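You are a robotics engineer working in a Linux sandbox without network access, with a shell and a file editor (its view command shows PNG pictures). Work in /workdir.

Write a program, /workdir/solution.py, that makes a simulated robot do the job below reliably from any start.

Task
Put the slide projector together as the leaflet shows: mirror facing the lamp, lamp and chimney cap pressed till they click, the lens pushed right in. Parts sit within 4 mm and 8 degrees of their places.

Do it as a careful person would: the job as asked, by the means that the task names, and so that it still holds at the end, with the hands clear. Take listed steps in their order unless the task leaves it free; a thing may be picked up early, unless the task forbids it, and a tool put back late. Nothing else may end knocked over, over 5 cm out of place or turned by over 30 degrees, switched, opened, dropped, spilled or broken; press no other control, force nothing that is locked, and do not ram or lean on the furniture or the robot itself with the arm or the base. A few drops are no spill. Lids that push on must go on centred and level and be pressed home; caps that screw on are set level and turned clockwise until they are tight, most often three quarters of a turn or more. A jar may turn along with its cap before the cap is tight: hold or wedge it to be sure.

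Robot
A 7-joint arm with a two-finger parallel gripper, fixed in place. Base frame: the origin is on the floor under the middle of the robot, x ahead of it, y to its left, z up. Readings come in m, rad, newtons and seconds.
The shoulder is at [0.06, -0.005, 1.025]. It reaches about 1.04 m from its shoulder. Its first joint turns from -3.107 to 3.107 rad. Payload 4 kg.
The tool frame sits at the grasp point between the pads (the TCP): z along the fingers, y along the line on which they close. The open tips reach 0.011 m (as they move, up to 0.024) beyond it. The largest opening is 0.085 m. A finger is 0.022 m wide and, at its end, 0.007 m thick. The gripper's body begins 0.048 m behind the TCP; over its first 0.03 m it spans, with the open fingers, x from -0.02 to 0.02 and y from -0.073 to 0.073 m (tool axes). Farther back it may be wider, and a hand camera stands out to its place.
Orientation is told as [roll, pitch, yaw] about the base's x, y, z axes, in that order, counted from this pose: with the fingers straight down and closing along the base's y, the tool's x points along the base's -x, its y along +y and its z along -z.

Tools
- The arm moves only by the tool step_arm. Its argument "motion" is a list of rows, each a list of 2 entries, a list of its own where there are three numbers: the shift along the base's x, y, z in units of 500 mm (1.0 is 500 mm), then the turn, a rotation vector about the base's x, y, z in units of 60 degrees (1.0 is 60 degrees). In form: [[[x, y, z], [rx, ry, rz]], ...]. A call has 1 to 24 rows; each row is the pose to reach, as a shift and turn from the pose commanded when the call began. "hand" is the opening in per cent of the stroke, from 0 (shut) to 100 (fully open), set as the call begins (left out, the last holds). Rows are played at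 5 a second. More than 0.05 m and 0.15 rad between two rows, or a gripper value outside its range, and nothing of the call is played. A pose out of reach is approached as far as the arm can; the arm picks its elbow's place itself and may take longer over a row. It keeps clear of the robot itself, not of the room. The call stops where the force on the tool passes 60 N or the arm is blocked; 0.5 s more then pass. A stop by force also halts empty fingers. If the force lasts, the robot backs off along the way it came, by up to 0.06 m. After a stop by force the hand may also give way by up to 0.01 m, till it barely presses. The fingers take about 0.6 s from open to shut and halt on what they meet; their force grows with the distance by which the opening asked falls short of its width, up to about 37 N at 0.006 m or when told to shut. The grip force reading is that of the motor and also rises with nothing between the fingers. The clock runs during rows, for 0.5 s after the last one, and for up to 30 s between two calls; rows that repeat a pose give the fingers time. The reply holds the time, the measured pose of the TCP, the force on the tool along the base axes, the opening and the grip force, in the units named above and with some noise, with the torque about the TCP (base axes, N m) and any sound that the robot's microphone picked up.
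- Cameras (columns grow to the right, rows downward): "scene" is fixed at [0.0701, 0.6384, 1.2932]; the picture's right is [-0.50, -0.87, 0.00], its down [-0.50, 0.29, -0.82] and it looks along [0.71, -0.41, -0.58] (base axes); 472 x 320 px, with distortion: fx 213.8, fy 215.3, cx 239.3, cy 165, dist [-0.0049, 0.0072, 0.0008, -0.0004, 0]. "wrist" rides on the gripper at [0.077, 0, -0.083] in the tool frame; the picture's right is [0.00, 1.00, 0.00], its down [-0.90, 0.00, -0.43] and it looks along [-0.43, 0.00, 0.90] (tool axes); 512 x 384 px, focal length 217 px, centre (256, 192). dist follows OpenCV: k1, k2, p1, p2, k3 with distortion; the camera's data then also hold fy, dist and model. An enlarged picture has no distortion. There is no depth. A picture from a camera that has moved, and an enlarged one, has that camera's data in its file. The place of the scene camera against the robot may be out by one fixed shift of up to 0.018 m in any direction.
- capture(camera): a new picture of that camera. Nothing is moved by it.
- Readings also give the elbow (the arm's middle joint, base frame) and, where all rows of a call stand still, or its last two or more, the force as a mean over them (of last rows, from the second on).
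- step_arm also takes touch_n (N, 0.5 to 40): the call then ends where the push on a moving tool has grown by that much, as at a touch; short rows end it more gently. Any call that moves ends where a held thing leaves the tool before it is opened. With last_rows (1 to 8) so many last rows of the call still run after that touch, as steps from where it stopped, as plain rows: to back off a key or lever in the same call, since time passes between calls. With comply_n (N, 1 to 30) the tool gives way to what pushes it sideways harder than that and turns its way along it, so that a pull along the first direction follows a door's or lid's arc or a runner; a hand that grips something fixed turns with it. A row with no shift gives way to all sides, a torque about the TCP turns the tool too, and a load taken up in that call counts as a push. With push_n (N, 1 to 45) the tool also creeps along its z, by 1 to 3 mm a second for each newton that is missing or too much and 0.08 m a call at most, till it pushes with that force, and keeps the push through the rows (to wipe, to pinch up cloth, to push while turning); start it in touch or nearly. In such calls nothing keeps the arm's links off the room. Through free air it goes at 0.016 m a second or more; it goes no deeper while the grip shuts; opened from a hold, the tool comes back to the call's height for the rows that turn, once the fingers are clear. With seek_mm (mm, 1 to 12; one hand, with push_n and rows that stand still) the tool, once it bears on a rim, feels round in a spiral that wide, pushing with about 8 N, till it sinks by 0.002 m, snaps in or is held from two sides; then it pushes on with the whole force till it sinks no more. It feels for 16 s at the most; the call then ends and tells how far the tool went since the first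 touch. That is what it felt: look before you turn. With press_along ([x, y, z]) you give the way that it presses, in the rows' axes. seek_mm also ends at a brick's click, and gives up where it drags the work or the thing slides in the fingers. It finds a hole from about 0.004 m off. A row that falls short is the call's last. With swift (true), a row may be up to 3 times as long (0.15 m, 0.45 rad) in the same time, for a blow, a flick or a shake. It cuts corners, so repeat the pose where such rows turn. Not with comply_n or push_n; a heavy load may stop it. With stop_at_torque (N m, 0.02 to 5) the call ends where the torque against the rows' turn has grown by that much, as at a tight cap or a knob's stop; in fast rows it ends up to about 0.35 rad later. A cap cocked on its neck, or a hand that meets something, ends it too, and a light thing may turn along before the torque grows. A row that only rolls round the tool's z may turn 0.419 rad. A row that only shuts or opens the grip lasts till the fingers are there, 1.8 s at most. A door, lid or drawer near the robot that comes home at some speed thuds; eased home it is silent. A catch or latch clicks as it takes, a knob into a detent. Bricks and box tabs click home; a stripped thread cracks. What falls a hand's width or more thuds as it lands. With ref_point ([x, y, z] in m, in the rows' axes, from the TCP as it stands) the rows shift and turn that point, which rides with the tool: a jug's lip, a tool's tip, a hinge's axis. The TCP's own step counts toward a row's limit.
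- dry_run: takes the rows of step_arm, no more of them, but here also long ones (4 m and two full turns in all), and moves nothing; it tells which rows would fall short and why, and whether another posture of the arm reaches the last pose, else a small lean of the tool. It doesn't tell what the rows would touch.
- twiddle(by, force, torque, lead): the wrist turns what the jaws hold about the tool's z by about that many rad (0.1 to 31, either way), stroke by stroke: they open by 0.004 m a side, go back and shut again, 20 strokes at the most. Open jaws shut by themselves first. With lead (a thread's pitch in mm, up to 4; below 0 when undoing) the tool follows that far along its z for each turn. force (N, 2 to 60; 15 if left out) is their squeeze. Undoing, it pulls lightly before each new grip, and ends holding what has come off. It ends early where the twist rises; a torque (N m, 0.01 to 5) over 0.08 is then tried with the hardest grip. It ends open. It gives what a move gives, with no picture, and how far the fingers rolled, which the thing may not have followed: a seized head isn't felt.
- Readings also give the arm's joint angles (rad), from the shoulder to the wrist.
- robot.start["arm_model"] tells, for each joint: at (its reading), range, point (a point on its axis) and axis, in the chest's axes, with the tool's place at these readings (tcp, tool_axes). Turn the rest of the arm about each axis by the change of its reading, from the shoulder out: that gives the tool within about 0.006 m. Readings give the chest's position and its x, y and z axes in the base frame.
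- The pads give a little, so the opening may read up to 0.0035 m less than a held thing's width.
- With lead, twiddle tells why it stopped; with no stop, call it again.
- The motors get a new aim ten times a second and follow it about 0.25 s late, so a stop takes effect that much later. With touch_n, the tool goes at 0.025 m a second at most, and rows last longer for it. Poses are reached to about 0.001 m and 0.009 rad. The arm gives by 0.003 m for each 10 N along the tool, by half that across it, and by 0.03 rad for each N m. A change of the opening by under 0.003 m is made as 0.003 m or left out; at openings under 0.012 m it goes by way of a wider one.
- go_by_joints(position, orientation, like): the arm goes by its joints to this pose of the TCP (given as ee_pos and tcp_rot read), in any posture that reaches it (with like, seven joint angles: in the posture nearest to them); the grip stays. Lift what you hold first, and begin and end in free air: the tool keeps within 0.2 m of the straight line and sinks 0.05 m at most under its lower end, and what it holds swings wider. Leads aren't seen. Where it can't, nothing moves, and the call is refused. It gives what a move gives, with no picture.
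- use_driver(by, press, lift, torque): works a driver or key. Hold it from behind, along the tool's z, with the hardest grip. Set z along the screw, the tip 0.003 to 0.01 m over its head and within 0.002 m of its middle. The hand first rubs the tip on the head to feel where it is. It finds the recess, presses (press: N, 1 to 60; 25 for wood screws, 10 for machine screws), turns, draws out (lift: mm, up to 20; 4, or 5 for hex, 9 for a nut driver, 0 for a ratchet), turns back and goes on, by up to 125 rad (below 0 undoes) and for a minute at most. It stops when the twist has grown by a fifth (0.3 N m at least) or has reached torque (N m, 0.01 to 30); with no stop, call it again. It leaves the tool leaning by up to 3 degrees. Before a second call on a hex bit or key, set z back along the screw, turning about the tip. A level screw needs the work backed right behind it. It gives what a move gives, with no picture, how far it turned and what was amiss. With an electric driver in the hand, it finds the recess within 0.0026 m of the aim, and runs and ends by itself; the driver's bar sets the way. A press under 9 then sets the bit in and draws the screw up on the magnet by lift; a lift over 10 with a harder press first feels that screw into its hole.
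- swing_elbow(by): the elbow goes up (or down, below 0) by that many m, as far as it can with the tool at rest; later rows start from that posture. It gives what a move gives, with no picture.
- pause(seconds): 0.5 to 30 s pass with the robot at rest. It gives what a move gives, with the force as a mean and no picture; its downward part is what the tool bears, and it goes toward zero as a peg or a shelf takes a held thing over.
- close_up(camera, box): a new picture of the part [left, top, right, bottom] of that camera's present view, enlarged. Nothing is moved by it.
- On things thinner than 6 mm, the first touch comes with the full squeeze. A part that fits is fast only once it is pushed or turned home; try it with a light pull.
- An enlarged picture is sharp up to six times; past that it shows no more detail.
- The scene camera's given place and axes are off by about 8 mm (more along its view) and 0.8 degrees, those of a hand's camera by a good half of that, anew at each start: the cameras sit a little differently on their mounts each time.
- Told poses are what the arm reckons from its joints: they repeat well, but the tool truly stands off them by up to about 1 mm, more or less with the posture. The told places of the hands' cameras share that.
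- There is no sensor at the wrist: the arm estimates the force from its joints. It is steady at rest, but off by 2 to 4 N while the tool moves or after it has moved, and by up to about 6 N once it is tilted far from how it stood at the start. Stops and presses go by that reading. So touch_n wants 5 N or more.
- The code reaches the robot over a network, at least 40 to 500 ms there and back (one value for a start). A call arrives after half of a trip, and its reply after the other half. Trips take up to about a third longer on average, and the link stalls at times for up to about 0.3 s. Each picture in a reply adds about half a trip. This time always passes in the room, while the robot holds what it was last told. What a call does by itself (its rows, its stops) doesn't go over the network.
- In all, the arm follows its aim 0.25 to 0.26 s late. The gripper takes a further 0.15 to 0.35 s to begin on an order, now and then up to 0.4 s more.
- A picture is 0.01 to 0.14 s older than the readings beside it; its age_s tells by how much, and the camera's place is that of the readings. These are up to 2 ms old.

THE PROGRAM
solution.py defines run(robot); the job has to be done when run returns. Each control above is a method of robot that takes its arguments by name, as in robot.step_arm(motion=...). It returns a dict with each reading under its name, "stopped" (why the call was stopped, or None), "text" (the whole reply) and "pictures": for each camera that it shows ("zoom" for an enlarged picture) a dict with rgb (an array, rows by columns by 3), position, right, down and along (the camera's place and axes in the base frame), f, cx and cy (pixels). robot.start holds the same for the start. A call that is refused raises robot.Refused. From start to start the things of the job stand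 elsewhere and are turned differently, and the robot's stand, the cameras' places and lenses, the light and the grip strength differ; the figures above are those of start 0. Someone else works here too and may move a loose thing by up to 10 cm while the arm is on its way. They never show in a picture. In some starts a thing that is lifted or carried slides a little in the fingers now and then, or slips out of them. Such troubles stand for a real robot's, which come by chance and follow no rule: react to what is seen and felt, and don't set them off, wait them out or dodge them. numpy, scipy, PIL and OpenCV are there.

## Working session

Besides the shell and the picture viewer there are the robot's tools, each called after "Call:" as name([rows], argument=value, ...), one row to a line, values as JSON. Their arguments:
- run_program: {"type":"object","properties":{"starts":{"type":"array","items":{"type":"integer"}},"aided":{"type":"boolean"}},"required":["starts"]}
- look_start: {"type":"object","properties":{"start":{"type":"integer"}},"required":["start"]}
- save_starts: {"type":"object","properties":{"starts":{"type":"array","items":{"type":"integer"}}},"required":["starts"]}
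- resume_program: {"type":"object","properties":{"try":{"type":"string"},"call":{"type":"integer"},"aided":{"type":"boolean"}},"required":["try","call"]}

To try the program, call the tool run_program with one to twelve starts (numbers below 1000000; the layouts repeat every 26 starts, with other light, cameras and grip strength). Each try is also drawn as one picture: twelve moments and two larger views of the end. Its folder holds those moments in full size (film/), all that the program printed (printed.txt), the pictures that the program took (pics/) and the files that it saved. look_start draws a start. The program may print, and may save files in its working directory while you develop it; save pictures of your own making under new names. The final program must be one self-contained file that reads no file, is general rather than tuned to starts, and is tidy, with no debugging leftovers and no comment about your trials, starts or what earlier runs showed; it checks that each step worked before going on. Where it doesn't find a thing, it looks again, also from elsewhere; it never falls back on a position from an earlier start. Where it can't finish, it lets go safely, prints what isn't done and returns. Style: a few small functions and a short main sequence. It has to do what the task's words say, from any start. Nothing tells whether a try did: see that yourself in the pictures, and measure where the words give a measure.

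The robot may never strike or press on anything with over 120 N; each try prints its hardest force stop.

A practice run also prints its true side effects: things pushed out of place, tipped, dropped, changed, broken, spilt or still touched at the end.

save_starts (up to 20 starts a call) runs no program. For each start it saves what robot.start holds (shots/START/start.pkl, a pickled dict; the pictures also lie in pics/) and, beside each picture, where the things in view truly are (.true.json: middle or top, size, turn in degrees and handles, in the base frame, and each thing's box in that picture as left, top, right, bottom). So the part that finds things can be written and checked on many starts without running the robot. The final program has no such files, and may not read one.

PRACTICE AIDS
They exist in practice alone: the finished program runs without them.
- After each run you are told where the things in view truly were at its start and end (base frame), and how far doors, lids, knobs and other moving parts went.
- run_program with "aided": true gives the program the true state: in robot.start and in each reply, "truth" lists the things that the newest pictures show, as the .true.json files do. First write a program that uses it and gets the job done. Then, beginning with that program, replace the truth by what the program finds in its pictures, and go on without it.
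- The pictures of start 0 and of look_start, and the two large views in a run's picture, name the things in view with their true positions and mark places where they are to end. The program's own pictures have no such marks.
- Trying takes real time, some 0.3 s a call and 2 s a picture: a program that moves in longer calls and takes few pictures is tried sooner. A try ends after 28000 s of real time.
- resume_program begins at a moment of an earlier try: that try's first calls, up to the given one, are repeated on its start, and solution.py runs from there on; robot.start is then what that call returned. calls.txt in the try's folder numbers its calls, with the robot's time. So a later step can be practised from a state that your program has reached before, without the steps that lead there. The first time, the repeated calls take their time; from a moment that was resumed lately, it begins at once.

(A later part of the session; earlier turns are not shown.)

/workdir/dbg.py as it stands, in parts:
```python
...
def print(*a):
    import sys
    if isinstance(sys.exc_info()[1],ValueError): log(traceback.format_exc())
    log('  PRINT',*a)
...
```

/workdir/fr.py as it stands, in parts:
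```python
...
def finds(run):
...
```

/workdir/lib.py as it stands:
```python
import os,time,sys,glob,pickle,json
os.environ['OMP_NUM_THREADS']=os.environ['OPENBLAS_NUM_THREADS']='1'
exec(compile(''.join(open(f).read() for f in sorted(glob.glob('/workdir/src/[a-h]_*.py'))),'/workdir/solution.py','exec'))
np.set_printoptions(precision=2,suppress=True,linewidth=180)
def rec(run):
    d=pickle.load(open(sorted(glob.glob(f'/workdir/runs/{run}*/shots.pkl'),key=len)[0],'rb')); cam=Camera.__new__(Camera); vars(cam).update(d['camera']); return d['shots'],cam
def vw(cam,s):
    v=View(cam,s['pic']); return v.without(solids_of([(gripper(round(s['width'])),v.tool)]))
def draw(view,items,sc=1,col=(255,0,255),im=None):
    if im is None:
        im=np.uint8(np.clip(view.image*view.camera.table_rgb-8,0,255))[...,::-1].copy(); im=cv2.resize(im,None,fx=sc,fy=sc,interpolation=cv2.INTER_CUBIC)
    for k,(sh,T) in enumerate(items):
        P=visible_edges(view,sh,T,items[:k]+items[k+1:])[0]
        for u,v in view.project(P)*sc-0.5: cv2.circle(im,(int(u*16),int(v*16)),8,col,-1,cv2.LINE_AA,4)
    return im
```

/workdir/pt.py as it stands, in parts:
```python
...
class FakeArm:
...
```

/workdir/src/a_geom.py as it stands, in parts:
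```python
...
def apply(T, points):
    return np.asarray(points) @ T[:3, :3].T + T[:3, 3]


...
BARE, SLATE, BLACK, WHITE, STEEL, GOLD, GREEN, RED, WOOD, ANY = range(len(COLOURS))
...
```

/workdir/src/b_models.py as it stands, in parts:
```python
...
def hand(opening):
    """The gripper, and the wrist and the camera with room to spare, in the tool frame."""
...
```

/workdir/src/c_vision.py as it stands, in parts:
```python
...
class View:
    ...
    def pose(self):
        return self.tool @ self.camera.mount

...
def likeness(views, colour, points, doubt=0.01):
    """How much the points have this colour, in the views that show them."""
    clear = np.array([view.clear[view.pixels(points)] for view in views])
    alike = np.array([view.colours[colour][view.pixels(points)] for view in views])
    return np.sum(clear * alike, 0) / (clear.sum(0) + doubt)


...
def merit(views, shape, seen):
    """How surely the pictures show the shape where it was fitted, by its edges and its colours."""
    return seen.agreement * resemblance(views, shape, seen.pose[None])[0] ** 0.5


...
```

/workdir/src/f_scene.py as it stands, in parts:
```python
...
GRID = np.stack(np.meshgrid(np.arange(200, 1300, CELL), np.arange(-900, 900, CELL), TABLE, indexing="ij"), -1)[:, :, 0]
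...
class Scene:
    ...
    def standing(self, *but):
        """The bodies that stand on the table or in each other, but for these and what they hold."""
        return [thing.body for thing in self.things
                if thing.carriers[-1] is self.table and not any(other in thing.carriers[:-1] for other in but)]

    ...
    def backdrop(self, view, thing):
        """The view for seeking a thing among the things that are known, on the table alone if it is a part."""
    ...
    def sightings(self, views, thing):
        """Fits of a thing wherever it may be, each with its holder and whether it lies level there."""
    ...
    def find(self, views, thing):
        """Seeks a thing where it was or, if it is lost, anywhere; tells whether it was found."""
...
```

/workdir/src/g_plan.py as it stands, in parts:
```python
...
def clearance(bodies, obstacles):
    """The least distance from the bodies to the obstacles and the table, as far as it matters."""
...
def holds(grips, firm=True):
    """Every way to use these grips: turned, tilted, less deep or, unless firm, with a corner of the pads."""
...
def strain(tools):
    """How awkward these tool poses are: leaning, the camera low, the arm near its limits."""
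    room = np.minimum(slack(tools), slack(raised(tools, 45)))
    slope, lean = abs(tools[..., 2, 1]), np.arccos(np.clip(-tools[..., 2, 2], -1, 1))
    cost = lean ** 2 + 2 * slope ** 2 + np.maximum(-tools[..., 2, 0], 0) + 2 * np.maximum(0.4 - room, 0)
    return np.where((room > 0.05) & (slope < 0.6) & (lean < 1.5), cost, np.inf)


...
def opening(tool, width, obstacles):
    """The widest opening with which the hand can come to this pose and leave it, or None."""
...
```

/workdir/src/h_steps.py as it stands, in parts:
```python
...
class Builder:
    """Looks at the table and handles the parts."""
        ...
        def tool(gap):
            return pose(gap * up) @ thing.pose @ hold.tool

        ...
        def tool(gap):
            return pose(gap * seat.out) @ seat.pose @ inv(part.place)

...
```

```bash
cd /workdir && cat sl.py | head -30; grep -n "TROUBLE\|PRINT\|^==\|find\|mount\|^end" runs/041_start140/log.txt | cut -c1-170 | head -50; echo; grep -n "TROUBLE\|^==\|plan\|^end" runs/041_start148/log.txt | cut -c1-170 | head -70
```

```text
import sys,glob,re,numpy as np,collections
for d in sorted(sum([glob.glob(f'runs/{r}_start*') for r in sys.argv[1:]],[])):
    o='';plan=None;fresh=False
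    for l in open(d+'/log.txt'):
        m=re.match(r'   plan (.*?) (True|False) \(([\d.]+), ([\d.]+)',l)
        if m: plan=(m[1],m[3],m[4])
        if l.startswith('   pick'): fresh=2
        m=re.match(r'    hold (.*?) slid \[([^]]*)\]',l)
        if m and fresh:
            fresh-=1; v=np.array(m[2].split(),float)
            if fresh==0 and np.linalg.norm(v)>3: o+=f' {plan[0][:9]}(c{float(plan[2]):.2f}){v.round().astype(int)}'
        if 'left the tool' in l and '#' in l: o+=f' DROP:{plan[0][:9]}(c{float(plan[2]):.2f})'
    if o: print(d[5:],o)
14:    find leaflet 1 True 0.18 level  2.1s
15:    find base 1 True 0.33 level err [ 1.4 -4.   0.6] yaw 0.4 tilt 0.2/0 2.8s
28:    find base 0 True 0.49 level err [-0.   1.   0.4] yaw -0.2 tilt 0.2/0 0.5s
29:    find leaflet 0 True 0.54 level  0.3s
30:    find slide block 1 True 0.36 level err [ 0.5  0.3 -4.3] yaw 0.2 tilt 0.1/0 3.7s
31:    find optics block 1 True 0.33 level err [-0.1  0.6 -0.3] yaw 0.2 tilt 0.1/0 2.5s
32:    find hood 1 True 0.39 level err [ 0.1 -0.2 -0.5] yaw 0.1 tilt 0.1/0 1.8s
33:    find lamp 1 True 0.31 level err [ 119.3 -916.7   -0.5] yaw -42.9 tilt 90.0/90 3.0s
34:    find chimney cap 1 True 0.42 level err [-1.1  0.7  0.4] yaw -115.2 tilt 0.1/0 2.4s
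35:   mount [-1.4 -3.4 -0.5  4.7  1.3  8. ] [529.1 168.9 739.9]
36:== lamp  (131s real)
49:  !! TROUBLE the lamp is not where it was
50:  PRINT Trouble: the lamp is not where it was
66:    find base 0 True 0.52 level err [0.2 1.2 0.4] yaw -0.2 tilt 0.2/0 0.5s
67:    find leaflet 0 True 0.57 level  0.3s
68:    find slide block 0 True 0.36 level err [ 0.4  0.4 -4.3] yaw 0.3 tilt 0.1/0 0.6s
69:    find optics block 0 True 0.32 level err [ 0.2  0.7 -0.3] yaw 0.2 tilt 0.1/0 0.4s
70:    find hood 0 True 0.40 level err [ 0.3 -0.2 -0.5] yaw -0.0 tilt 0.1/0 0.3s
71:    find chimney cap 0 True 0.42 level err [-0.9  0.7  0.4] yaw -115.3 tilt 0.1/0 0.3s
79:    find lamp 1 False 0.15   10.9s
80:  !! TROUBLE the lamp is not in sight
81:  PRINT Trouble: the lamp is not in sight
97:    find base 0 True 0.50 level err [0.1 1.  0.4] yaw -0.2 tilt 0.2/0 0.6s
98:    find leaflet 0 True 0.53 level  0.3s
99:    find slide block 0 True 0.37 level err [ 0.5  0.1 -4.4] yaw 0.2 tilt 0.1/0 0.6s
100:    find optics block 0 True 0.35 level err [ 0.   0.6 -0.3] yaw 0.2 tilt 0.1/0 0.4s
101:    find hood 0 True 0.38 level err [ 0.1 -0.2 -0.5] yaw 0.1 tilt 0.1/0 0.3s
102:    find chimney cap 0 True 0.41 level err [-0.6  0.7  0.4] yaw -115.2 tilt 0.1/0 0.3s
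110:    find lamp 1 False 0.14   11.2s
111:  !! TROUBLE the lamp is not in sight
112:  PRINT Trouble: the lamp is not in sight
128:    find base 0 True 0.50 level err [0.1 1.  0.4] yaw -0.2 tilt 0.2/0 0.5s
129:    find leaflet 0 True 0.55 level  0.3s
130:    find slide block 0 True 0.36 level err [ 0.6  0.3 -4.3] yaw 0.3 tilt 0.1/0 0.6s
131:    find optics block 0 True 0.35 level  0.4s
132:    find hood 0 True 0.40 level err [ 0.3 -0.2 -0.5] yaw 0.1 tilt 0.1/0 0.3s
133:    find chimney cap 0 True 0.43 level err [-0.6  0.8  0.4] yaw -115.3 tilt 0.1/0 0.3s
141:    find lamp 1 False 0.10   10.3s
142:  !! TROUBLE the lamp is not in sight
143:  PRINT Trouble: the lamp is not in sight
159:    find base 0 True 0.51 level err [0.1 1.1 0.3] yaw -0.2 tilt 0.2/0 0.6s
160:    find leaflet 0 True 0.56 level  0.3s
161:    find slide block 0 True 0.36 level err [ 0.5  0.4 -4.4] yaw 0.3 tilt 0.1/0 0.6s
162:    find optics block 0 True 0.34 level  0.4s
163:    find hood 0 True 0.40 level err [ 0.3 -0.1 -0.5] yaw -0.1 tilt 0.1/0 0.3s
164:    find chimney cap 0 True 0.42 level err [-0.7  0.7  0.4] yaw -115.3 tilt 0.1/0 0.3s
172:    find lamp 1 False 0.11   10.9s
173:  !! TROUBLE the lamp is not in sight
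174:  PRINT Trouble: the lamp is not in sight
190:    find base 0 True 0.50 level err [0.  1.1 0.3] yaw -0.2 tilt 0.2/0 0.6s

36:== lamp  (131s real)
37:   plan lamp True (25, 0.0, array([ 1.,  0., -0.]), 'table', np.float64(5.6)) 5.6s
88:   plan lamp True (25, 0.15000000000000002, array([ 0.9, -0. , -0.5]), 'base', np.float64(2.82)) 0.1s
160:== mirror  (266s real)
161:   plan mirror True (49.3, 0.0, array([-0.3,  0. , -1. ]), 'base', np.float64(0.19)) 0.2s
220:== rear condenser  (307s real)
221:   plan rear condenser True (49.3, 0.0, array([-0.3,  0. , -1. ]), 'base', np.float64(0.47)) 0.0s
280:== front condenser  (350s real)
281:   plan front condenser True (49.3, 0.0, array([-0.3,  0. , -1. ]), 'base', np.float64(0.14)) 0.0s
305:  !! TROUBLE the arm stopped: stopped in row 10: the held thing left the tool; the commanded pose is now the measured one
337:== front condenser  (428s real)
338:   plan front condenser True None 0.2s
339:   plan front condenser False None 0.3s
340:  !! TROUBLE the front condenser cannot be brought home from where it is
371:== front condenser  (484s real)
372:   plan front condenser True None 0.2s
373:   plan front condenser False None 0.2s
374:  !! TROUBLE the front condenser cannot be brought home from where it is
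405:== front condenser  (545s real)
406:   plan front condenser True None 0.2s
407:   plan front condenser False None 0.2s
408:  !! TROUBLE the front condenser cannot be brought home from where it is
439:== front condenser  (602s real)
440:   plan front condenser True None 0.2s
441:   plan front condenser False None 0.3s
442:  !! TROUBLE the front condenser cannot be brought home from where it is
473:== front condenser  (657s real)
474:   plan front condenser True None 0.2s
475:   plan front condenser False None 0.2s
476:  !! TROUBLE the front condenser cannot be brought home from where it is
507:== front condenser  (721s real)
508:   plan front condenser True None 0.2s
509:   plan front condenser False None 0.2s
510:  !! TROUBLE the front condenser cannot be brought home from where it is
541:== front condenser  (777s real)
542:   plan front condenser True None 0.2s
543:   plan front condenser False None 0.2s
544:  !! TROUBLE the front condenser cannot be brought home from where it is
546:  !! TROUBLE it failed too often
550:end 787s real, cpu 193 rss 459
```

View /workdir/runs/041_start140/film.png

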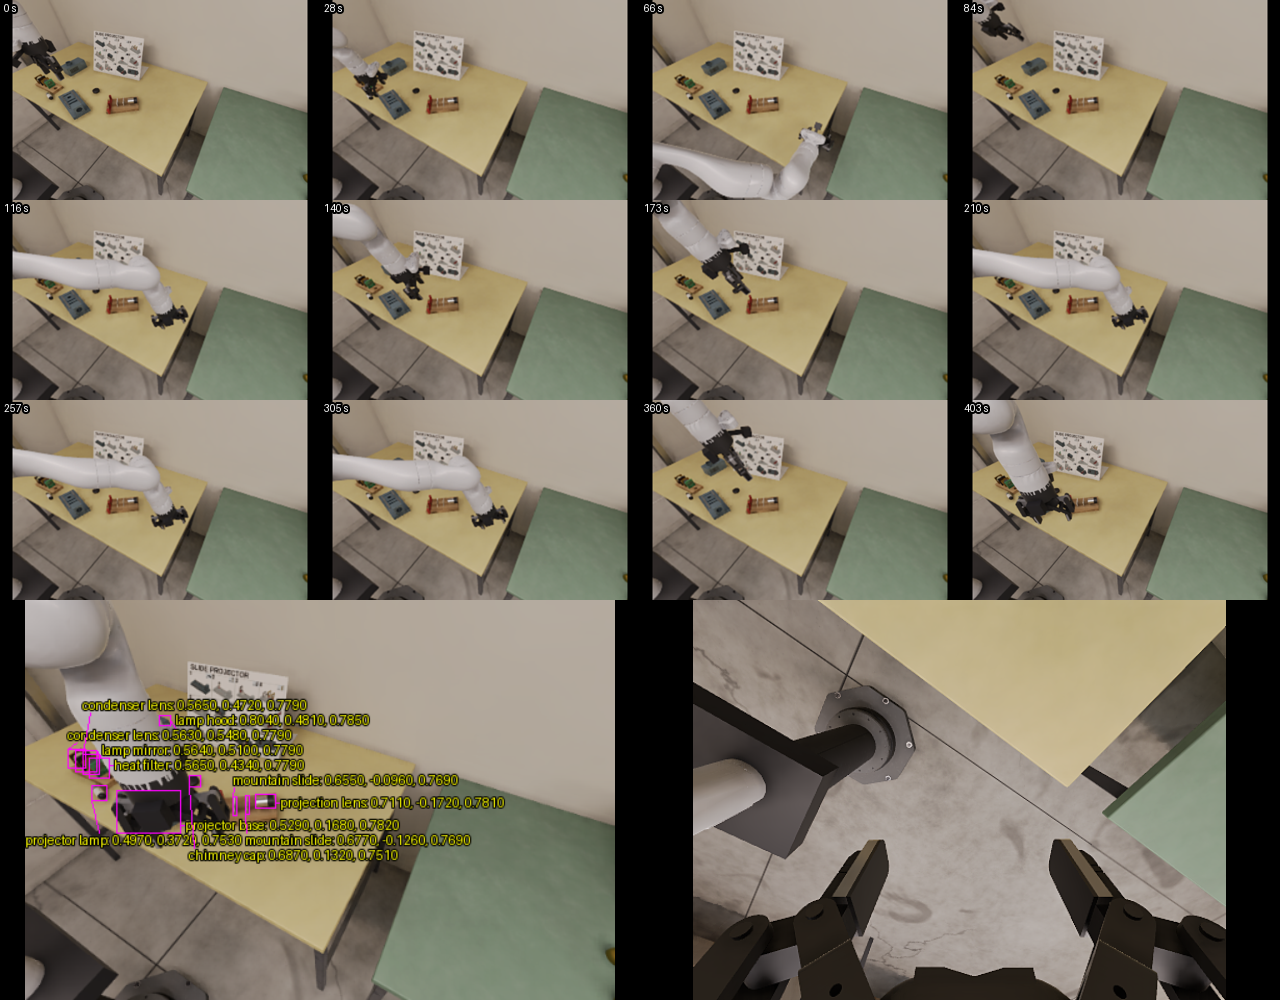

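```bash
cd /workdir && ls *.py | tr '\n' ' '; grep -l "finds" *.py | tr '\n' ' '; cat src/c_vision.py
```

```text
ag.py be.py cl.py cm.py col.py col2.py cr.py data.py dbg.py dbg1.py dm.py drop.py drop2.py e1.py e10.py e11.py e12.py e13.py e14.py e15.py e16.py e17.py e18.py e19.py e2.py e20.py e21.py e22.py e3.py e4.py e5.py e6.py e7.py e8.py e9.py ed.py fr.py grip0.py hx.py ih.py jp.py kin.py le.py le2.py lib.py lib0.py lib1.py meas.py meas2.py meas3.py meas4.py meas5.py meas6.py meas7.py meas8.py meas9.py mont.py ortho.py pf.py pt.py pt2.py pt3.py sk.py sl.py solution.py sq.py sq2.py sq3.py sv.py t1.py t10.py t19.py t2.py t3.py t3b.py t4.py t5.py t6.py t7.py t8.py t9.py tab.py tab2.py tab3.py vis0.py vt.py wd.py z1.py z2.py z3.py z4.py dbg.py e10.py e4.py fr.py solution.py t6.py t7.py t8.py z2.py 

# ---------------------------------------------------------------- seeing

def picture_pose(picture):
    axes = np.column_stack([picture[key] for key in ("right", "down", "along")])
    return pose(np.array(picture["position"]) * 1000, Rotation.from_matrix(axes).as_matrix())


def plainness(slope):
    """How surely a change of brightness per pixel is an edge, from 0 to 1."""
    return np.clip((slope - 0.012) / 0.04, 0, 1)


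class Camera:
    """The wrist camera: its told and its true place on the tool, and how it shows the table."""

    def __init__(self, picture, tool):
        self.told = self.mount = inv(tool) @ picture_pose(picture)
        self.table_rgb = None

    def balance(self, pictures):
        """Takes the table top's colour from pictures in which it fills much of the view."""
        rgb = np.vstack([picture["rgb"].reshape(-1, 3) for picture in pictures]) + 8.0
        self.table_rgb = np.median(rgb[(rgb[:, 2] < 0.78 * rgb[:, 1]) & (rgb[:, 1] > 60)], 0)


class View:
    """One picture of the wrist camera."""

    def __init__(self, camera, picture):
        self.camera, self.tool = camera, picture_pose(picture) @ inv(camera.told)
        self.focus, self.centre = picture["f"], np.array([picture["cx"], picture["cy"]])
        self.image = cv2.GaussianBlur(np.float32((picture["rgb"] + 8.0) / camera.table_rgb), (0, 0), 0.7)
        self.size = np.array(self.image.shape[1::-1])
        self.clear = np.pad(np.ones(self.size[::-1] - 8, np.uint8), 4)
        self.colours, self.grain = self.colour_map(), self.edge_map()

    def colour_map(self):
        """For each of COLOURS, how well each pixel fits it."""
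        red, green, blue = np.log(self.image).transpose(2, 0, 1)
        seen = np.dstack([red - green, blue - green, green])
        outside = [(seen - seen.clip(*np.transpose(r))) / (0.03, 0.05, 0.15) for r in COLOURS]
        fits = np.exp(-np.sum(np.square(outside), -1), dtype=np.float32)
        fits[SLATE:ANY] *= 1 - fits[BARE]
        return fits

    def edge_map(self):
        """For each pixel, a vector as long as its edge is plain, at twice the angle of its normal."""
        down, right = np.gradient(np.sqrt(self.image), axis=(0, 1))
        doubled = np.sum((right + 1j * down) ** 2, -1)
        doubled *= plainness(abs(doubled) ** 0.5) / (abs(doubled) + 1e-9)
        return np.dstack([doubled.real, doubled.imag])

    def cover(self, solids):
        """The pixels on and just round these solids."""
        covered = np.zeros_like(self.clear)
        for solid in solids:
            cv2.fillConvexPoly(covered, cv2.convexHull(np.int32(self.project(solid.corners).clip(-5000, 5000))), 1)
        return cv2.dilate(covered, np.ones((5, 5), np.uint8))

    def without(self, solids):
        """The same view with these solids blanked out."""
        view = copy(self)
        view.clear = self.clear & (1 - self.cover(solids))
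        return view

    def against(self, solids, colours):
        """The same view for seeking these colours: solids that have them are blanked out, others count as bare."""
        alike = {ANY, *colours, *((WHITE, STEEL) if {WHITE, STEEL} & colours else ())}
        view = self.without([solid for solid in solids if solid.colour in alike])
        view.colours = self.colours.copy()
        view.colours[BARE] = np.where(self.cover(solids), 1 - self.colours[list(colours)].max(0), self.colours[BARE])
        return view

    def ground(self):
        """The points of the table's plane that the pixels show."""
        eye, axes = self.pose[:3, 3], self.pose[:3, :3]
        spots = np.dstack(np.meshgrid(*map(np.arange, self.size))) - self.centre
        rays = spots @ axes[:, :2].T + self.focus * axes[:, 2]
        return eye + rays * (TABLE - eye[2]) / np.minimum(rays[..., 2:], -1)

    def seen_from(self, tool):
        """The same view, as if it had been taken with the tool at this pose."""
        view = copy(self)
        view.tool = tool
        return view

    @property
    def pose(self):
        return self.tool @ self.camera.mount

    def project(self, points):
        local = apply(inv(self.pose), points)
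        return self.centre + self.focus * local[..., :2] / np.maximum(local[..., 2:], 5)

    def pixels(self, points):
        """The rows and columns at which the points lie."""
        spots = self.project(points).clip(0, self.size - 1).astype(int)
        return spots[..., 1], spots[..., 0]

    def scale(self, points):
        """Pixels per mm at about the points' distance."""
        return self.focus / max(apply(inv(self.pose), points)[:, 2].mean(), 50)


def likeness(views, colour, points, doubt=0.01):
    """How much the points have this colour, in the views that show them."""
    clear = np.array([view.clear[view.pixels(points)] for view in views])
    alike = np.array([view.colours[colour][view.pixels(points)] for view in views])
    return np.sum(clear * alike, 0) / (clear.sum(0) + doubt)


@lru_cache(maxsize=16)
def probes(shape):
    """Points on the shape's skin and points just outside its edges, as edge rows with a colour."""
    skin, halo = [], []
    for solid in shape.solids:
        middle, size = solid.corners.mean(0), np.ptp(solid.corners, axis=0)
        count = int(np.sqrt(size @ np.roll(size, 1)))
        rays = RANDOM.dirichlet(np.full(len(solid.corners), 2 / len(solid.corners)), count) @ solid.corners - middle
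        rate = rays @ solid.planes[:, :3].T / -(solid.planes @ np.append(middle, 1))
        normals = solid.planes[rate.argmax(1), :3]
        skin.append(edge_rows(middle + rays / rate.max(1)[:, None], normals, normals, normals, solid.colour))
        edges = solid.edges[RANDOM.choice(len(solid.edges), count * (1 + 3 * (len(solid.corners) > 8)))]
        outside = edges[:, :3] + 7 * unit(edges[:, 6:9] + edges[:, 9:12])
        halo.append(np.column_stack([outside, edges[:, 3:12], np.full(len(edges), BARE)]))
    skin, halo, hull = np.vstack(skin), np.vstack(halo), ConvexHull(shape.corners).equations
    outside = (halo[:, :3] @ hull[:, :3].T + hull[:, 3]).max(1) > 4
    return skin[shape.distance(skin[:, :3] + skin[:, 6:9]) > 0], halo[outside]


def resemblance(views, shape, poses, every=1):
    """For each pose, how well the pictures show the shape's colours there and the table round it."""
    skin, halo = (rows[::every] for rows in probes(shape))
    rows, is_skin = np.vstack([skin, halo]), np.arange(len(skin) + len(halo)) < len(skin)
    points = apply_all(poses, rows[:, :3])
    seen, alike = np.zeros((2, len(poses), len(rows)))
    for view in views:
        eye = np.einsum("nij,ni->nj", poses[:, :3, :3], view.pose[:3, 3] - poses[:, :3, 3])
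        a, b = (unit(eye - shape.middle) @ rows[:, k:k + 3].T for k in (6, 9))
        pixels = view.pixels(points)
        weight = np.where(is_skin, a.clip(0), a * b < 0) * view.clear[pixels]
        seen += weight
        alike += weight * view.colours[(rows[:, 12].astype(int), *pixels)]
    inner, outer = (alike[:, k].sum(1) / (seen[:, k].sum(1) + 0.04 * k.sum()) for k in (is_skin, ~is_skin))
    return inner * (0.1 + 0.9 * outer)


def visible_edges(view, shape, T, others):
    """The shape's edge points in sight, in the base frame, their normals in the picture and their colours."""
    edges, eye = shape.edges, view.pose[:3, 3]
    sight = unit(apply(inv(T), eye) - edges[:, :3])
    a, b = np.sum(sight * edges[:, 6:9], 1), np.sum(sight * edges[:, 9:12], 1)
    seen = np.flatnonzero(np.where(edges[:, 12] == CONTOUR, a * b < 0, np.maximum(a, b) > 0.15))
    seen = seen[view.clear[view.pixels(apply(T, edges[seen, :3]))] > 0]
    for body, B in [(shape, T), *others]:
        seen = seen[~body.hides(apply(inv(B), eye), apply(inv(B) @ T, edges[seen, :3]))]
    points = apply(T, edges[seen, :3])
    along = view.project(apply(T, edges[seen, :3] + 0.1 * edges[seen, 3:6])) - view.project(points)
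    return points, unit(along)[:, ::-1] * (1, -1), shape.colours[seen]


def visibility(view, shape, T, others):
    """How many edge points in sight fix the shape's place, in the direction in which they are fewest."""
    across = visible_edges(view, shape, T, others)[1]
    return np.linalg.eigvalsh(across.T @ across)[0]


def alignment(views, shape, poses, others, blur):
    """For each of these neighbouring poses, how well the shape's edges lie on the pictures'."""
    score = np.zeros(len(poses))
    for view in views:
        points, across, _ = visible_edges(view, shape, poses[0], others)
        if len(points):
            every = len(points) * len(views) // 400 + 1
            grain = cv2.GaussianBlur(view.grain, (0, 0), blur * view.scale(points))
            pixels = view.pixels(apply_all(poses @ inv(poses[0]), points[::every]))
            a, b = across[::every].T
            score += every * np.einsum("npk,kp->n", grain[pixels], [a * a - b * b, 2 * a * b])
    return score


def nearest_edges(view, spots, across, colours, reach):
    """How many pixels across from each spot the picture has an edge of that colour, and how plain it is."""
    steps = np.arange(-np.ceil(reach) - 3, np.ceil(reach) + 3.5, 0.5)
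    columns, rows = (spots[:, None] + steps[:, None] * across[:, None] - 0.5).transpose(2, 0, 1)
    values = np.sqrt([map_coordinates(view.image[..., k], [rows, columns], order=1, mode="nearest") for k in range(3)])
    alike = map_coordinates(view.colours, [colours[:, None] + 0 * rows, rows, columns], order=1, mode="nearest")
    alike = 0.7 + 0.3 * np.maximum(alike[:, :-10], alike[:, 10:])
    slope = norm(values[..., 5:-3] - values[..., 3:-5], axis=0)
    before, here, after, steps = slope[:, :-2], slope[:, 1:-1], slope[:, 2:], steps[5:-5]
    merit = ((here >= after) & (here > before)) * alike * np.sqrt(here) * np.exp(-(steps / reach) ** 2)
    best = np.arange(len(spots)), merit.argmax(1)
    between = 0.25 * (before - after)[best] / np.minimum((before - 2 * here + after)[best], -1e-9)
    return steps[best[1]] + between.clip(-0.25, 0.25), (merit[best] > 0) * alike[best] * plainness(here[best])


def evidence(view, shape, T, reach, others=()):
    """Compares the shape's edges at T with the picture's, up to reach mm away.

    Gives the normal equations (6 x 7) for a nudge of T, and each edge point's agreement.
    """
    points, across, colours = visible_edges(view, shape, T, others)
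    if len(points) < 4:
        return np.zeros((6, 7)), np.zeros(0)
    local, scale = apply(inv(view.pose), points), view.scale(points)
    reach = max(reach, 1.5 / scale)
    miss, plain = nearest_edges(view, view.project(points), across, colours, reach * scale)
    slope = np.column_stack([across, -np.sum(across * local[:, :2], 1) / local[:, 2]])
    slope = slope * view.focus / scale / local[:, 2:] @ view.pose[:3, :3].T
    rows = np.column_stack([slope, np.cross(points - T[:3, 3], slope), miss / scale])
    agreement = plain / (1 + (miss / scale / (0.5 * reach)) ** 2) ** 2
    return rows[:, :6].T * agreement @ rows / reach ** 2, agreement


class Fit(namedtuple("Fit", "pose support count")):
    """A pose found for a shape, and how many of how many edge points agree with the pictures."""

    @property
    def agreement(self):
        return self.support / (self.count + 5)


def snap(views, shape, T, expected, freedom, others):
    """Moves the shape from T onto the nearest edges."""
    stiffness = inv(freedom @ freedom.T)
    for reach in (1.6, 1.2, 1, 0.8, 0.8):
        equations, agreement = zip(*[evidence(view, shape, T, reach, others) for view in views])
        total = sum(equations) + np.column_stack([stiffness, stiffness @ change(T, expected)])
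        T = nudge(T, np.linalg.solve(total[:, :6], total[:, 6]))
    agreement = np.concatenate(agreement)
    return Fit(T, agreement.sum(), len(agreement))


def best_few(poses, scores, shape, count, apart):
    """The best poses, no two of which put the shape within so many mm of each other."""
    corners = apply_all(poses, list(product(*zip(shape.low, shape.high))))
    left = np.argsort(-scores)
    while len(left) and count:
        yield poses[left[0]]
        left, count = left[norm(corners[left] - corners[left[0]], axis=-1).max(1) > apart], count - 1


def fit(views, shape, expected, freedom, others=(), tries=4, widths=(1,)):
    """The pose at which the shape's edges agree best, sought over so many times its freedom."""
    found = [snap(views, shape, expected, expected, freedom, others)]
    for width in widths:
        poses = scatter(expected, width * freedom, 1500)
        for T in best_few(poses, alignment(views, shape, poses, others, 1.2), shape, tries, 4):
            near = scatter(T, 0.3 * width * freedom, 300)
            T = near[alignment(views, shape, near, others, 0.6).argmax()]
            found.append(snap(views, shape, T, expected, width * freedom, others))

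    def worth(one):
        distance = norm(inv(freedom) @ change(expected, one.pose))
        return (one.support - 0.2 * one.count) / (found[0].count + 20) - 0.06 * np.log1p(distance ** 2 / 4)

    return max(found, key=worth)


def flipped(shape, T):
    """The three poses in which the shape fills the same box as at T."""
    middle = pose(shape.middle)
    return [T @ middle @ turned(axis, 180) @ inv(middle) for axis in (X, Y, Z)]


def merit(views, shape, seen):
    """How surely the pictures show the shape where it was fitted, by its edges and its colours."""
    return seen.agreement * resemblance(views, shape, seen.pose[None])[0] ** 0.5


def search(views, shape, guesses, freedom, others):
    """Fits of the shape near the likeliest of the guesses, first by colour, then by edges."""
    parts = np.array_split(guesses, len(guesses) // 4000 + 1)
    guesses = guesses[np.argsort(-np.concatenate([resemblance(views, shape, part, 7) for part in parts]))[:1500]]
    for T in best_few(guesses, resemblance(views, shape, guesses), shape, 8, 25):
        for size in (1, 0.8, 0.6, 0.4):
            near = scatter(T, freedom * size, 100)
            T = near[resemblance(views, shape, near).argmax()]
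        yield fit(views, shape, T, freedom, others, 1)


def find_pads(view):
    """Sets the camera's place on the tool from a picture of the open pads."""
    pads = fit([view], pad_marks(), view.tool, spread(5, 0.2), tries=12)
    if pads.agreement < 0.5:
        raise Trouble("the camera does not show the pads")
    view.camera.mount = inv(pads.pose) @ view.pose


def calibrate(pad_view, views, T):
    """Refines the camera's place on the tool together with the base's pose T, which it gives."""
    camera, pads = pad_view.camera, pad_marks()
    sizes = np.r_[5, 5, 0.2, np.array([0.02, 0.02, 3]) * DEG, 5, 5, 5, np.full(3, 0.5 * DEG)]
    for doubt in (5, 2, 1, 0.3):
        total = np.column_stack([np.diag(sizes ** -2), np.zeros(12)])
        total[2, 12] = (TABLE - T[2, 3]) * total[2, 2]
        for view, shape, at in [(pad_view, pads, pad_view.tool), *[(view, BASE, T) for view in views]]:
            seen = fit([view], shape, at, spread(doubt if shape is BASE else 0.7, doubt / 5)).pose
            weight = evidence(view, shape, seen, 0.8)[0][:, :6]
            weight = weight @ inv(np.eye(6) + spread(0.3, 0.05) ** 2 @ weight)
            by_camera = spread(1, 1 / DEG, view.tool, at[:3, 3] - view.pose[:3, 3])
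            effect = np.hstack([np.eye(6) * (shape is BASE), -by_camera])
            total += effect.T @ weight @ np.column_stack([effect, change(at, seen)])
        step = np.linalg.solve(total[:, :12], total[:, 12])
        T, camera.mount = nudge(T, step[:6]), nudge(camera.mount, step[6:])
    return T
```

```bash
cd /workdir && sed -n 295,340p runs/041_start148/log.txt | sed 's/J \[[^]]*\]//' | cut -c1-170; cat sv.py
```

```text
      fit 0.52 [-0.1 -0.  -0.   0.  -0.  -0.1] 478 optics block
    seen optics block err [-0.3 -0.3 -0.3] yaw 0.2 tilt 0.1/0 0.3s
      fit 0.61 [ 0.2  0.6 -0.1  0.8 -0.2 -0.5] 140 front condenser
    seen front condenser err [-0.7 -1.1 -0.1] yaw 0.1 tilt 1.2/0 0.1s
  #102 238.1s 3 touch_n=10 [664.5 350.1 809.4] [  0.  16. -84.] F [1.9 0.6 1.3] w 63.9 
  #103 240.3s 2 hand=0.0 [664.5 350.  810. ] [  0.  16. -84.] F [1.5 0.4 1.4] w 50.1 
  #104 242.7s 5 [663.9 350.6 834.1] [  0.  16. -84.] F [-0.5  0.   1.6] w 49.5 
   /pick 
   put
  #105 245.3s 14 [648.1 280.7 916.1] [  -4.    8. -126.] F [0.3 2.3 0. ] w 14.7  stopped in row 10: the held thing left the tool; the commanded pose is now the measured o
  !! TROUBLE the arm stopped: stopped in row 10: the held thing left the tool; the commanded pose is now the measured one
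  PRINT Trouble: the arm stopped: stopped in row 10: the held thing left the tool; the commanded pose is now the measured one
   recover
  #106 246.4s 2 hand=0.0 [647.8 280.9 916. ] [  -3.    7. -126.] F [ 0.8  1.1 -0.3] w 0.0 
  #107 247.6s 2 [647.8 280.9 916.1] [  -3.    7. -126.] F [ 1.   1.1 -0.3] w 0.0 
  #108 249.8s 8 [ 466.5  194.3 1075.5] [   0.    0. -126.] F [ 0.7  0.9 -0.8] w 0.0 
   survey
  #109 251.7s 2 hand=100.0 [ 466.7  194.1 1075.2] [   0.    0. -126.] F [ 0.6  1.1 -0.8] w 85.2 
  #110 254.7s go_by_joints [ 481.8 -248.3 1125.7] [ -0.  20. 150.] F [ 2.6 -0.5  0.6] w 85.2 
  #111 255.8s 2 [ 481.7 -247.8 1125.9] [ -0.  20. 149.] F [1.5 0.8 0.4] w 85.2 
  #112 pic
  #113 257.9s 5 [ 619.4 -172.9 1138.7] [  0.  32. 163.] F [ 3.2 -0.6 -2. ] w 85.2 
  #114 pic
  #115 260.9s 10 [ 619.4  174.2 1139.2] [   0.   32. -163.] F [ 1.6 -0.2 -1.7] w 85.2 
  #116 pic
  #117 262.9s 5 [ 481.5  248.  1126.1] [   0.   20. -150.] F [ 0.6  0.6 -2. ] w 85.2 
  #118 pic
   /survey 
    find base 0 True 0.32 level err [-1.4 -0.   0.2] yaw -0.4 tilt 0.1/0 0.9s
    find leaflet 0 True 0.61 level  0.3s
    find slide block 0 True 0.29 level err [-0.4  0.3 -4.5] yaw 0.5 tilt 0.1/0 0.5s
    find optics block 0 True 0.33 level err [-0.6  0.  -0.3] yaw -0.4 tilt 0.1/0 0.4s
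    find hood 0 True 0.34 level err [-1.6 -0.8 -0.1] yaw -0.8 tilt 0.2/0 0.3s
    find chimney cap 0 True 0.36 level err [-2.5  0.6  0.4] yaw -80.1 tilt 0.1/0 0.3s
  #119 270.4s 13 [623.9 271.3 928.6] [-10.   2. 126.] F [-0.8  0.5  0.3] w 85.2 
  #120 pic
  #121 273.7s 11 [623.5 271.  929.1] [   0.   10. -154.] F [-0.5  1.3  1. ] w 85.2 
  #122 pic
  #123 277.0s 11 [623.8 271.  929.2] [ 10.   2. -74.] F [ 0.7 -0.2 -1.3] w 85.2 
  #124 pic
    find front condenser 1 True 0.40 level err [-1.7 -0.5 -0.1] yaw 36.1 tilt 89.9/90 13.3s
   /recover 
== front condenser  (428s real)
   plan front condenser True None 0.2s
   plan front condenser False None 0.3s
  !! TROUBLE the front condenser cannot be brought home from where it is
# show shots: python3 sv.py RUN call call ...   (draws the believed things over the pictures)
from lib import *
shots,cam=rec(sys.argv[1]); sc=Scene(); S={t.name:t.shape for t in sc.things}; ims=[]
for c in sys.argv[2:]:
    raw=c.endswith('r'); s=[s for s in shots if s['call']==int(c.rstrip('r'))][0]; cam.mount=s.get('mount',cam.mount); v=vw(cam,s)
    items=[] if raw else [(S[n],T) for n,(T,h) in s.get('things',{}).items()]
    im=draw(v,[]); im=np.uint8(255*(im/255.)**0.7); im=draw(v,items,im=im)
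    if not raw and s.get('fits') and s['fits'][-1][3]<0.4 and s['fits'][-1][0] in S: draw(v,[(S[s['fits'][-1][0]],s['fits'][-1][2])],col=(255,255,0),im=im)
    cv2.putText(im,c,(5,20),0,0.6,(0,0,255),2); ims.append(cv2.resize(im,(512,384)))
while len(ims)%min(3,len(ims)): ims.append(0*ims[0])
n=min(3,len(ims)); cv2.imwrite('m1.png',np.vstack([np.hstack(ims[i:i+n]) for i in range(0,len(ims),n)]))
```

```bash
cd /workdir && cat fr.py; sed -n 1,14p runs/041_start140/log.txt | cut -c1-100;  sed -n 14,28p runs/041_start140/log.txt | cut -c1-100; python3 sv.py 041_start140 4r 6r 8r 10r; cp m1.png m2.png;  python3 sv.py 041_start148 120r 122r 124r 116r 118r
```

```text
# replays recorded finds: from fr import *
from lib import *
import lib
TN={'base':'projector base','leaflet':'projector leaflet','hood':'lamp hood','lamp':'projector lamp','mirror':'lamp mirror','lens':'projection lens','rear condenser':'condenser lens','front condenser':'condenser lens','first slide':'mountain slide','second slide':'mountain slide'}
def finds(run):
    d=pickle.load(open(f'runs/{run}/shots.pkl','rb')); cam=Camera.__new__(Camera); vars(cam).update(d['camera']); S={s['call']:s for s in d['shots']}
    for f in d['finds']:
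        def make(f=f):
            cam.mount,cam.table_rgb=f['mount'],f['rgb']; sc=Scene(); sc.top=f['top']; P={t.name:t for t in sc.things}; P['table']=sc.table; P['arm']=SimpleNamespace(pose=pose((0,0,3000))); P[None]=None
            for n,(h,place,level,last,clicked) in f['state'].items(): t=P[n]; t.holder,t.place,t.level,t.clicked=P[h],(pose(last-t.shape.middle) if h is None and last is not None else place),level,clicked
            views=[]
            for c,bits in f['views']:
                v=View(cam,S[c]['pic']); v.clear=np.unpackbits(bits).reshape(v.clear.shape); views.append(v)
            truth=[t for c,_ in f['views'] for t in S[c]['truth'] if t['name']==TN.get(f['name'],f['name'])]
            return sc,views,P[f['name']],list({tuple(t['centre']):t for t in truth}.values())
        yield f['name'],f['call'],f['state'][f['name']][0],make
   survey
  #1 1.0s 2 hand=100.0 [ 460.4  -10.3 1090.1] [0. 0. 0.] F [0. 0. 0.] w 85.3 J [-0.9  0.6 -1.5  1.4 
  #2 9.4s go_by_joints [ 482.3 -247.1 1126.4] [  0.  20. 149.] F [1.4 1.2 1.6] w 85.3 J [-0.7  0.2 -
  #3 10.5s 2 [ 482.3 -247.4 1125.1] [  0.  20. 150.] F [1.  1.1 2. ] w 85.3 J [-0.7  0.2 -0.2  1.5  
  #4 pic
  #5 12.5s 5 [ 620.2 -173.  1139.1] [  0.  32. 163.] F [-0.1  0.5  1.3] w 85.3 J [-0.5  0.3 -0.3  1.
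  #6 pic
  #7 15.5s 10 [ 619.2  174.4 1139.6] [   0.   32. -163.] F [ 2.  -0.6  1. ] w 85.3 J [-0.   0.3 -0.5
  #8 pic
  #9 17.6s 5 [ 481.1  247.9 1126.2] [   0.   20. -149.] F [1.1 0.1 0.2] w 85.3 J [ 0.1  0.2 -0.5  1.
  #10 pic
   /survey 
  #11 pic
    find leaflet 1 True 0.18 level  2.1s
    find leaflet 1 True 0.18 level  2.1s
    find base 1 True 0.33 level err [ 1.4 -4.   0.6] yaw 0.4 tilt 0.2/0 2.8s
  #12 27.6s 14 [506.6 155.5 901.4] [-10.   2. 119.] F [0.1 0.  1.5] w 85.3 J [ 0.2  0.4 -0.1  1.8  0
  #13 pic
  #14 31.0s 11 [507.6 156.  902.3] [   0.   10. -161.] F [0.9 0.7 0.1] w 85.3 J [-0.   0.5 -0.5  1.8
  #15 pic
  #16 34.3s 11 [507.4 155.6 902.6] [ 10.   2. -81.] F [1.1 0.  0.1] w 85.3 J [-0.2  0.6 -0.9  1.8  0
  #17 pic
      fit 0.69 [-0.2 -0.1  0.   0.  -0.   0. ] 845 base
    seen base err [-0.2  0.7  0.5] yaw -0.3 tilt 0.2/0 0.4s
      fit 0.74 [ 0.2  0.3  0.   0.  -0.   0. ] 899 base
    seen base err [0.  1.1 0.5] yaw -0.3 tilt 0.2/0 0.5s
      fit 0.63 [ 0.  -0.4 -0.   0.   0.  -0.1] 792 base
    seen base err [0.1 0.7 0.5] yaw -0.4 tilt 0.2/0 0.5s
    find base 0 True 0.49 level err [-0.   1.   0.4] yaw -0.2 tilt 0.2/0 0.5s
```

View /workdir/m2.png

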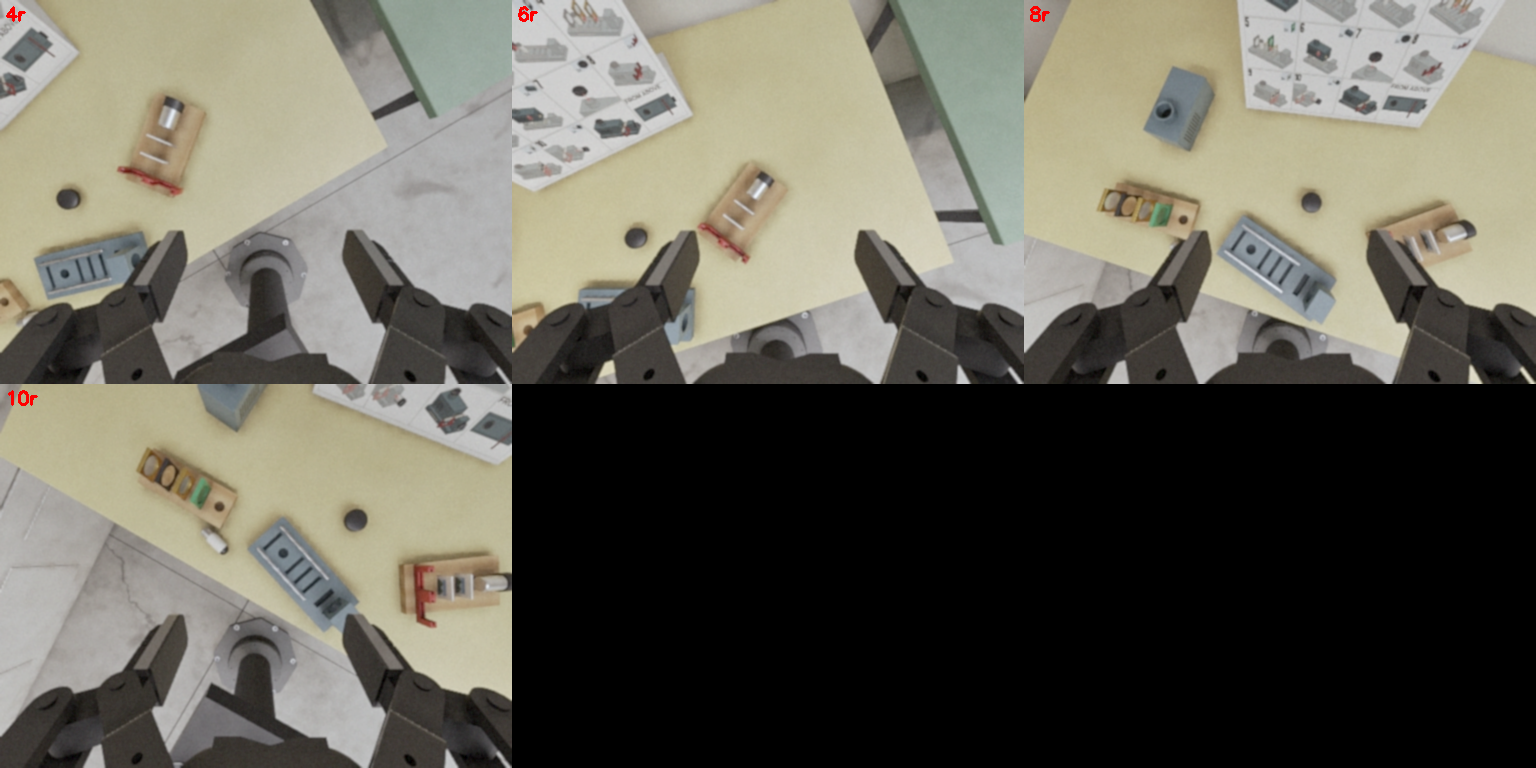

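View /workdir/m1.png

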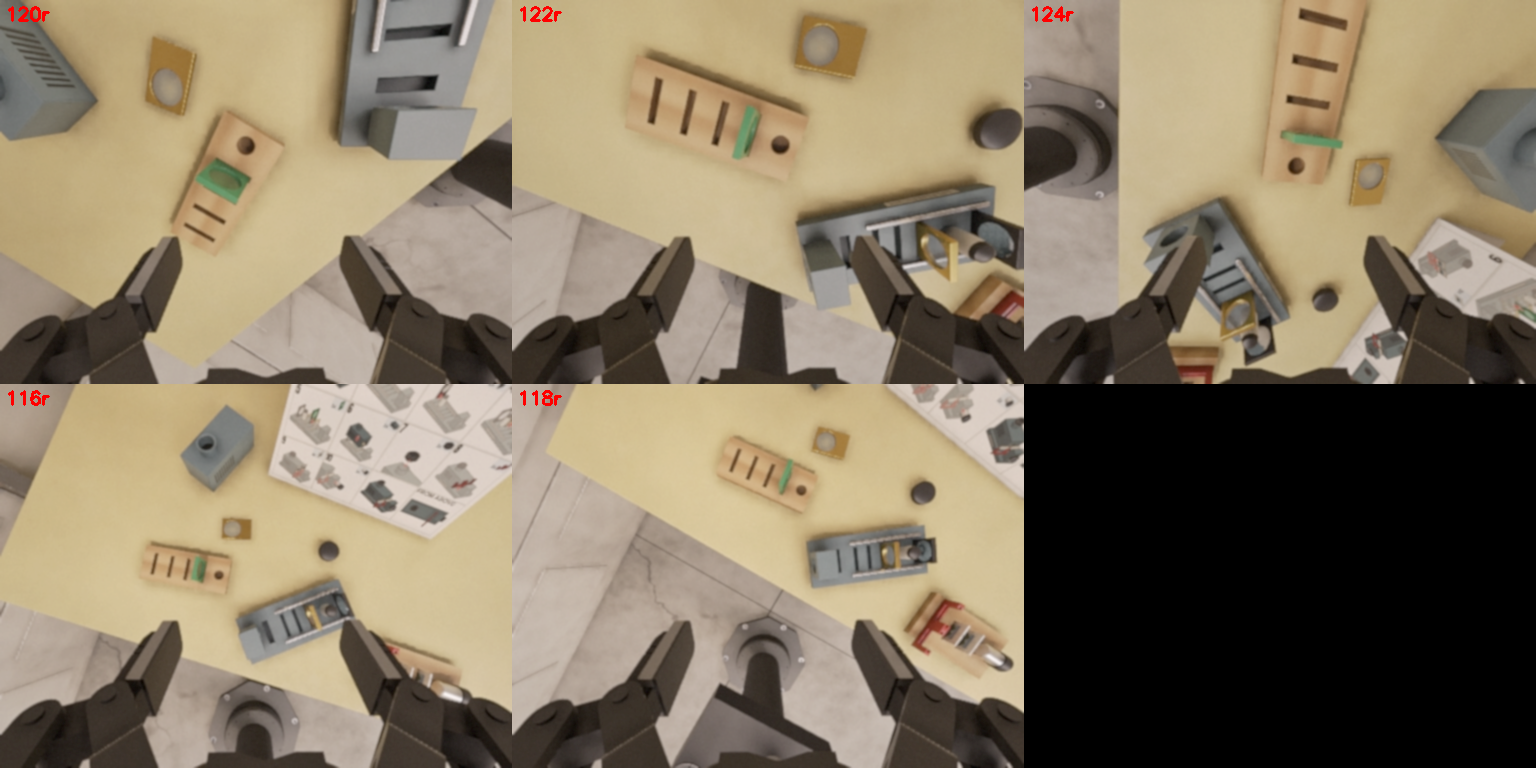

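```bash
cd /workdir && cat > t20.py <<'E'
from fr import *
for name,call,h,make in finds('041_start140'):
    if name=='lamp':
        sc,views,th,truth=make()
        cv2.imwrite('m2.png',cv2.resize(sc.top*255,None,fx=2,fy=2,interpolation=0))
        print('top y range',GRID[sc.top>0][:,1].min(),GRID[sc.top>0][:,1].max(),GRID[sc.top>0][:,0].min(),GRID[sc.top>0][:,0].max())
        vs=[sc.backdrop(v,th) for v in views]
        for seen,holder,level in sc.sightings(vs,th):
            print(apply(seen.pose,th.shape.middle).round(),round(seen.agreement,2),seen.count,round(merit(vs,th.shape,seen),2),level)
        bare=likeness(views,BARE,GRID)
        cv2.imwrite('m1.png',cv2.resize(np.uint8(np.dstack([bare*255,bare*255,sc.top*255])),None,fx=4,fy=4,interpolation=0))
        break
E
python3 t20.py
cat > t21.py <<'E'
from fr import *
import pt
for name,call,h,make in finds('041_start148'):
    if name=='front condenser':
        sc,views,th,truth=make(); sc.find(views,th); break
pickle.dump({t.name:(getattr(t.holder,'name','table'),t.place,t.level) for t in sc.things}|{'top':sc.top},open('sc148.pkl','wb'))
print(th.pose, sc.leaflet.pose, th.settled)
b=Builder.__new__(Builder); b.scene=sc; b.arm=pt.FakeArm(); b.whim=0
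for firm in True,False:
  for hold in holds(th.grips,firm):
    t=th.pose@hold.tool
    if np.isfinite(strain(t)) and firm: print(hold.width,round(hold.cost,2),hold.tool[:3,3],hold.tool[:3,2],round(float(strain(t)),2),opening(t,hold.width,sc.standing()),clearance([(hand(round(hold.width)), t)], []).round(1))
E
python3 t21.py | head -90
```

```text
top y range -550.0 878.0 424.0 1166.0
[ 637. -545.  753.] 0.39 151 0.25 True
[878. 460. 752.] 0.49 29 0.27 True
[500. 399. 753.] 0.09 217 0.05 True
[497. 372. 752.] 0.5 205 0.28 True
[ 698. -545.  752.] 0.4 155 0.23 True
[ 659. -545.  753.] 0.38 154 0.22 True
[495. 347. 753.] 0.14 272 0.07 True
[706. 141. 753.] 0.15 798 0.08 True
[[ -0.     0.97  -0.26 798.58]
 [  0.     0.26   0.97 241.58]
 [  1.    -0.    -0.   743.58]
 [  0.     0.     0.     1.  ]] [[  0.99   0.11   0.   923.3 ]
 [ -0.11   0.99  -0.    33.28]
 [ -0.     0.     1.   741.34]
 [  0.     0.     0.     1.  ]] True
```

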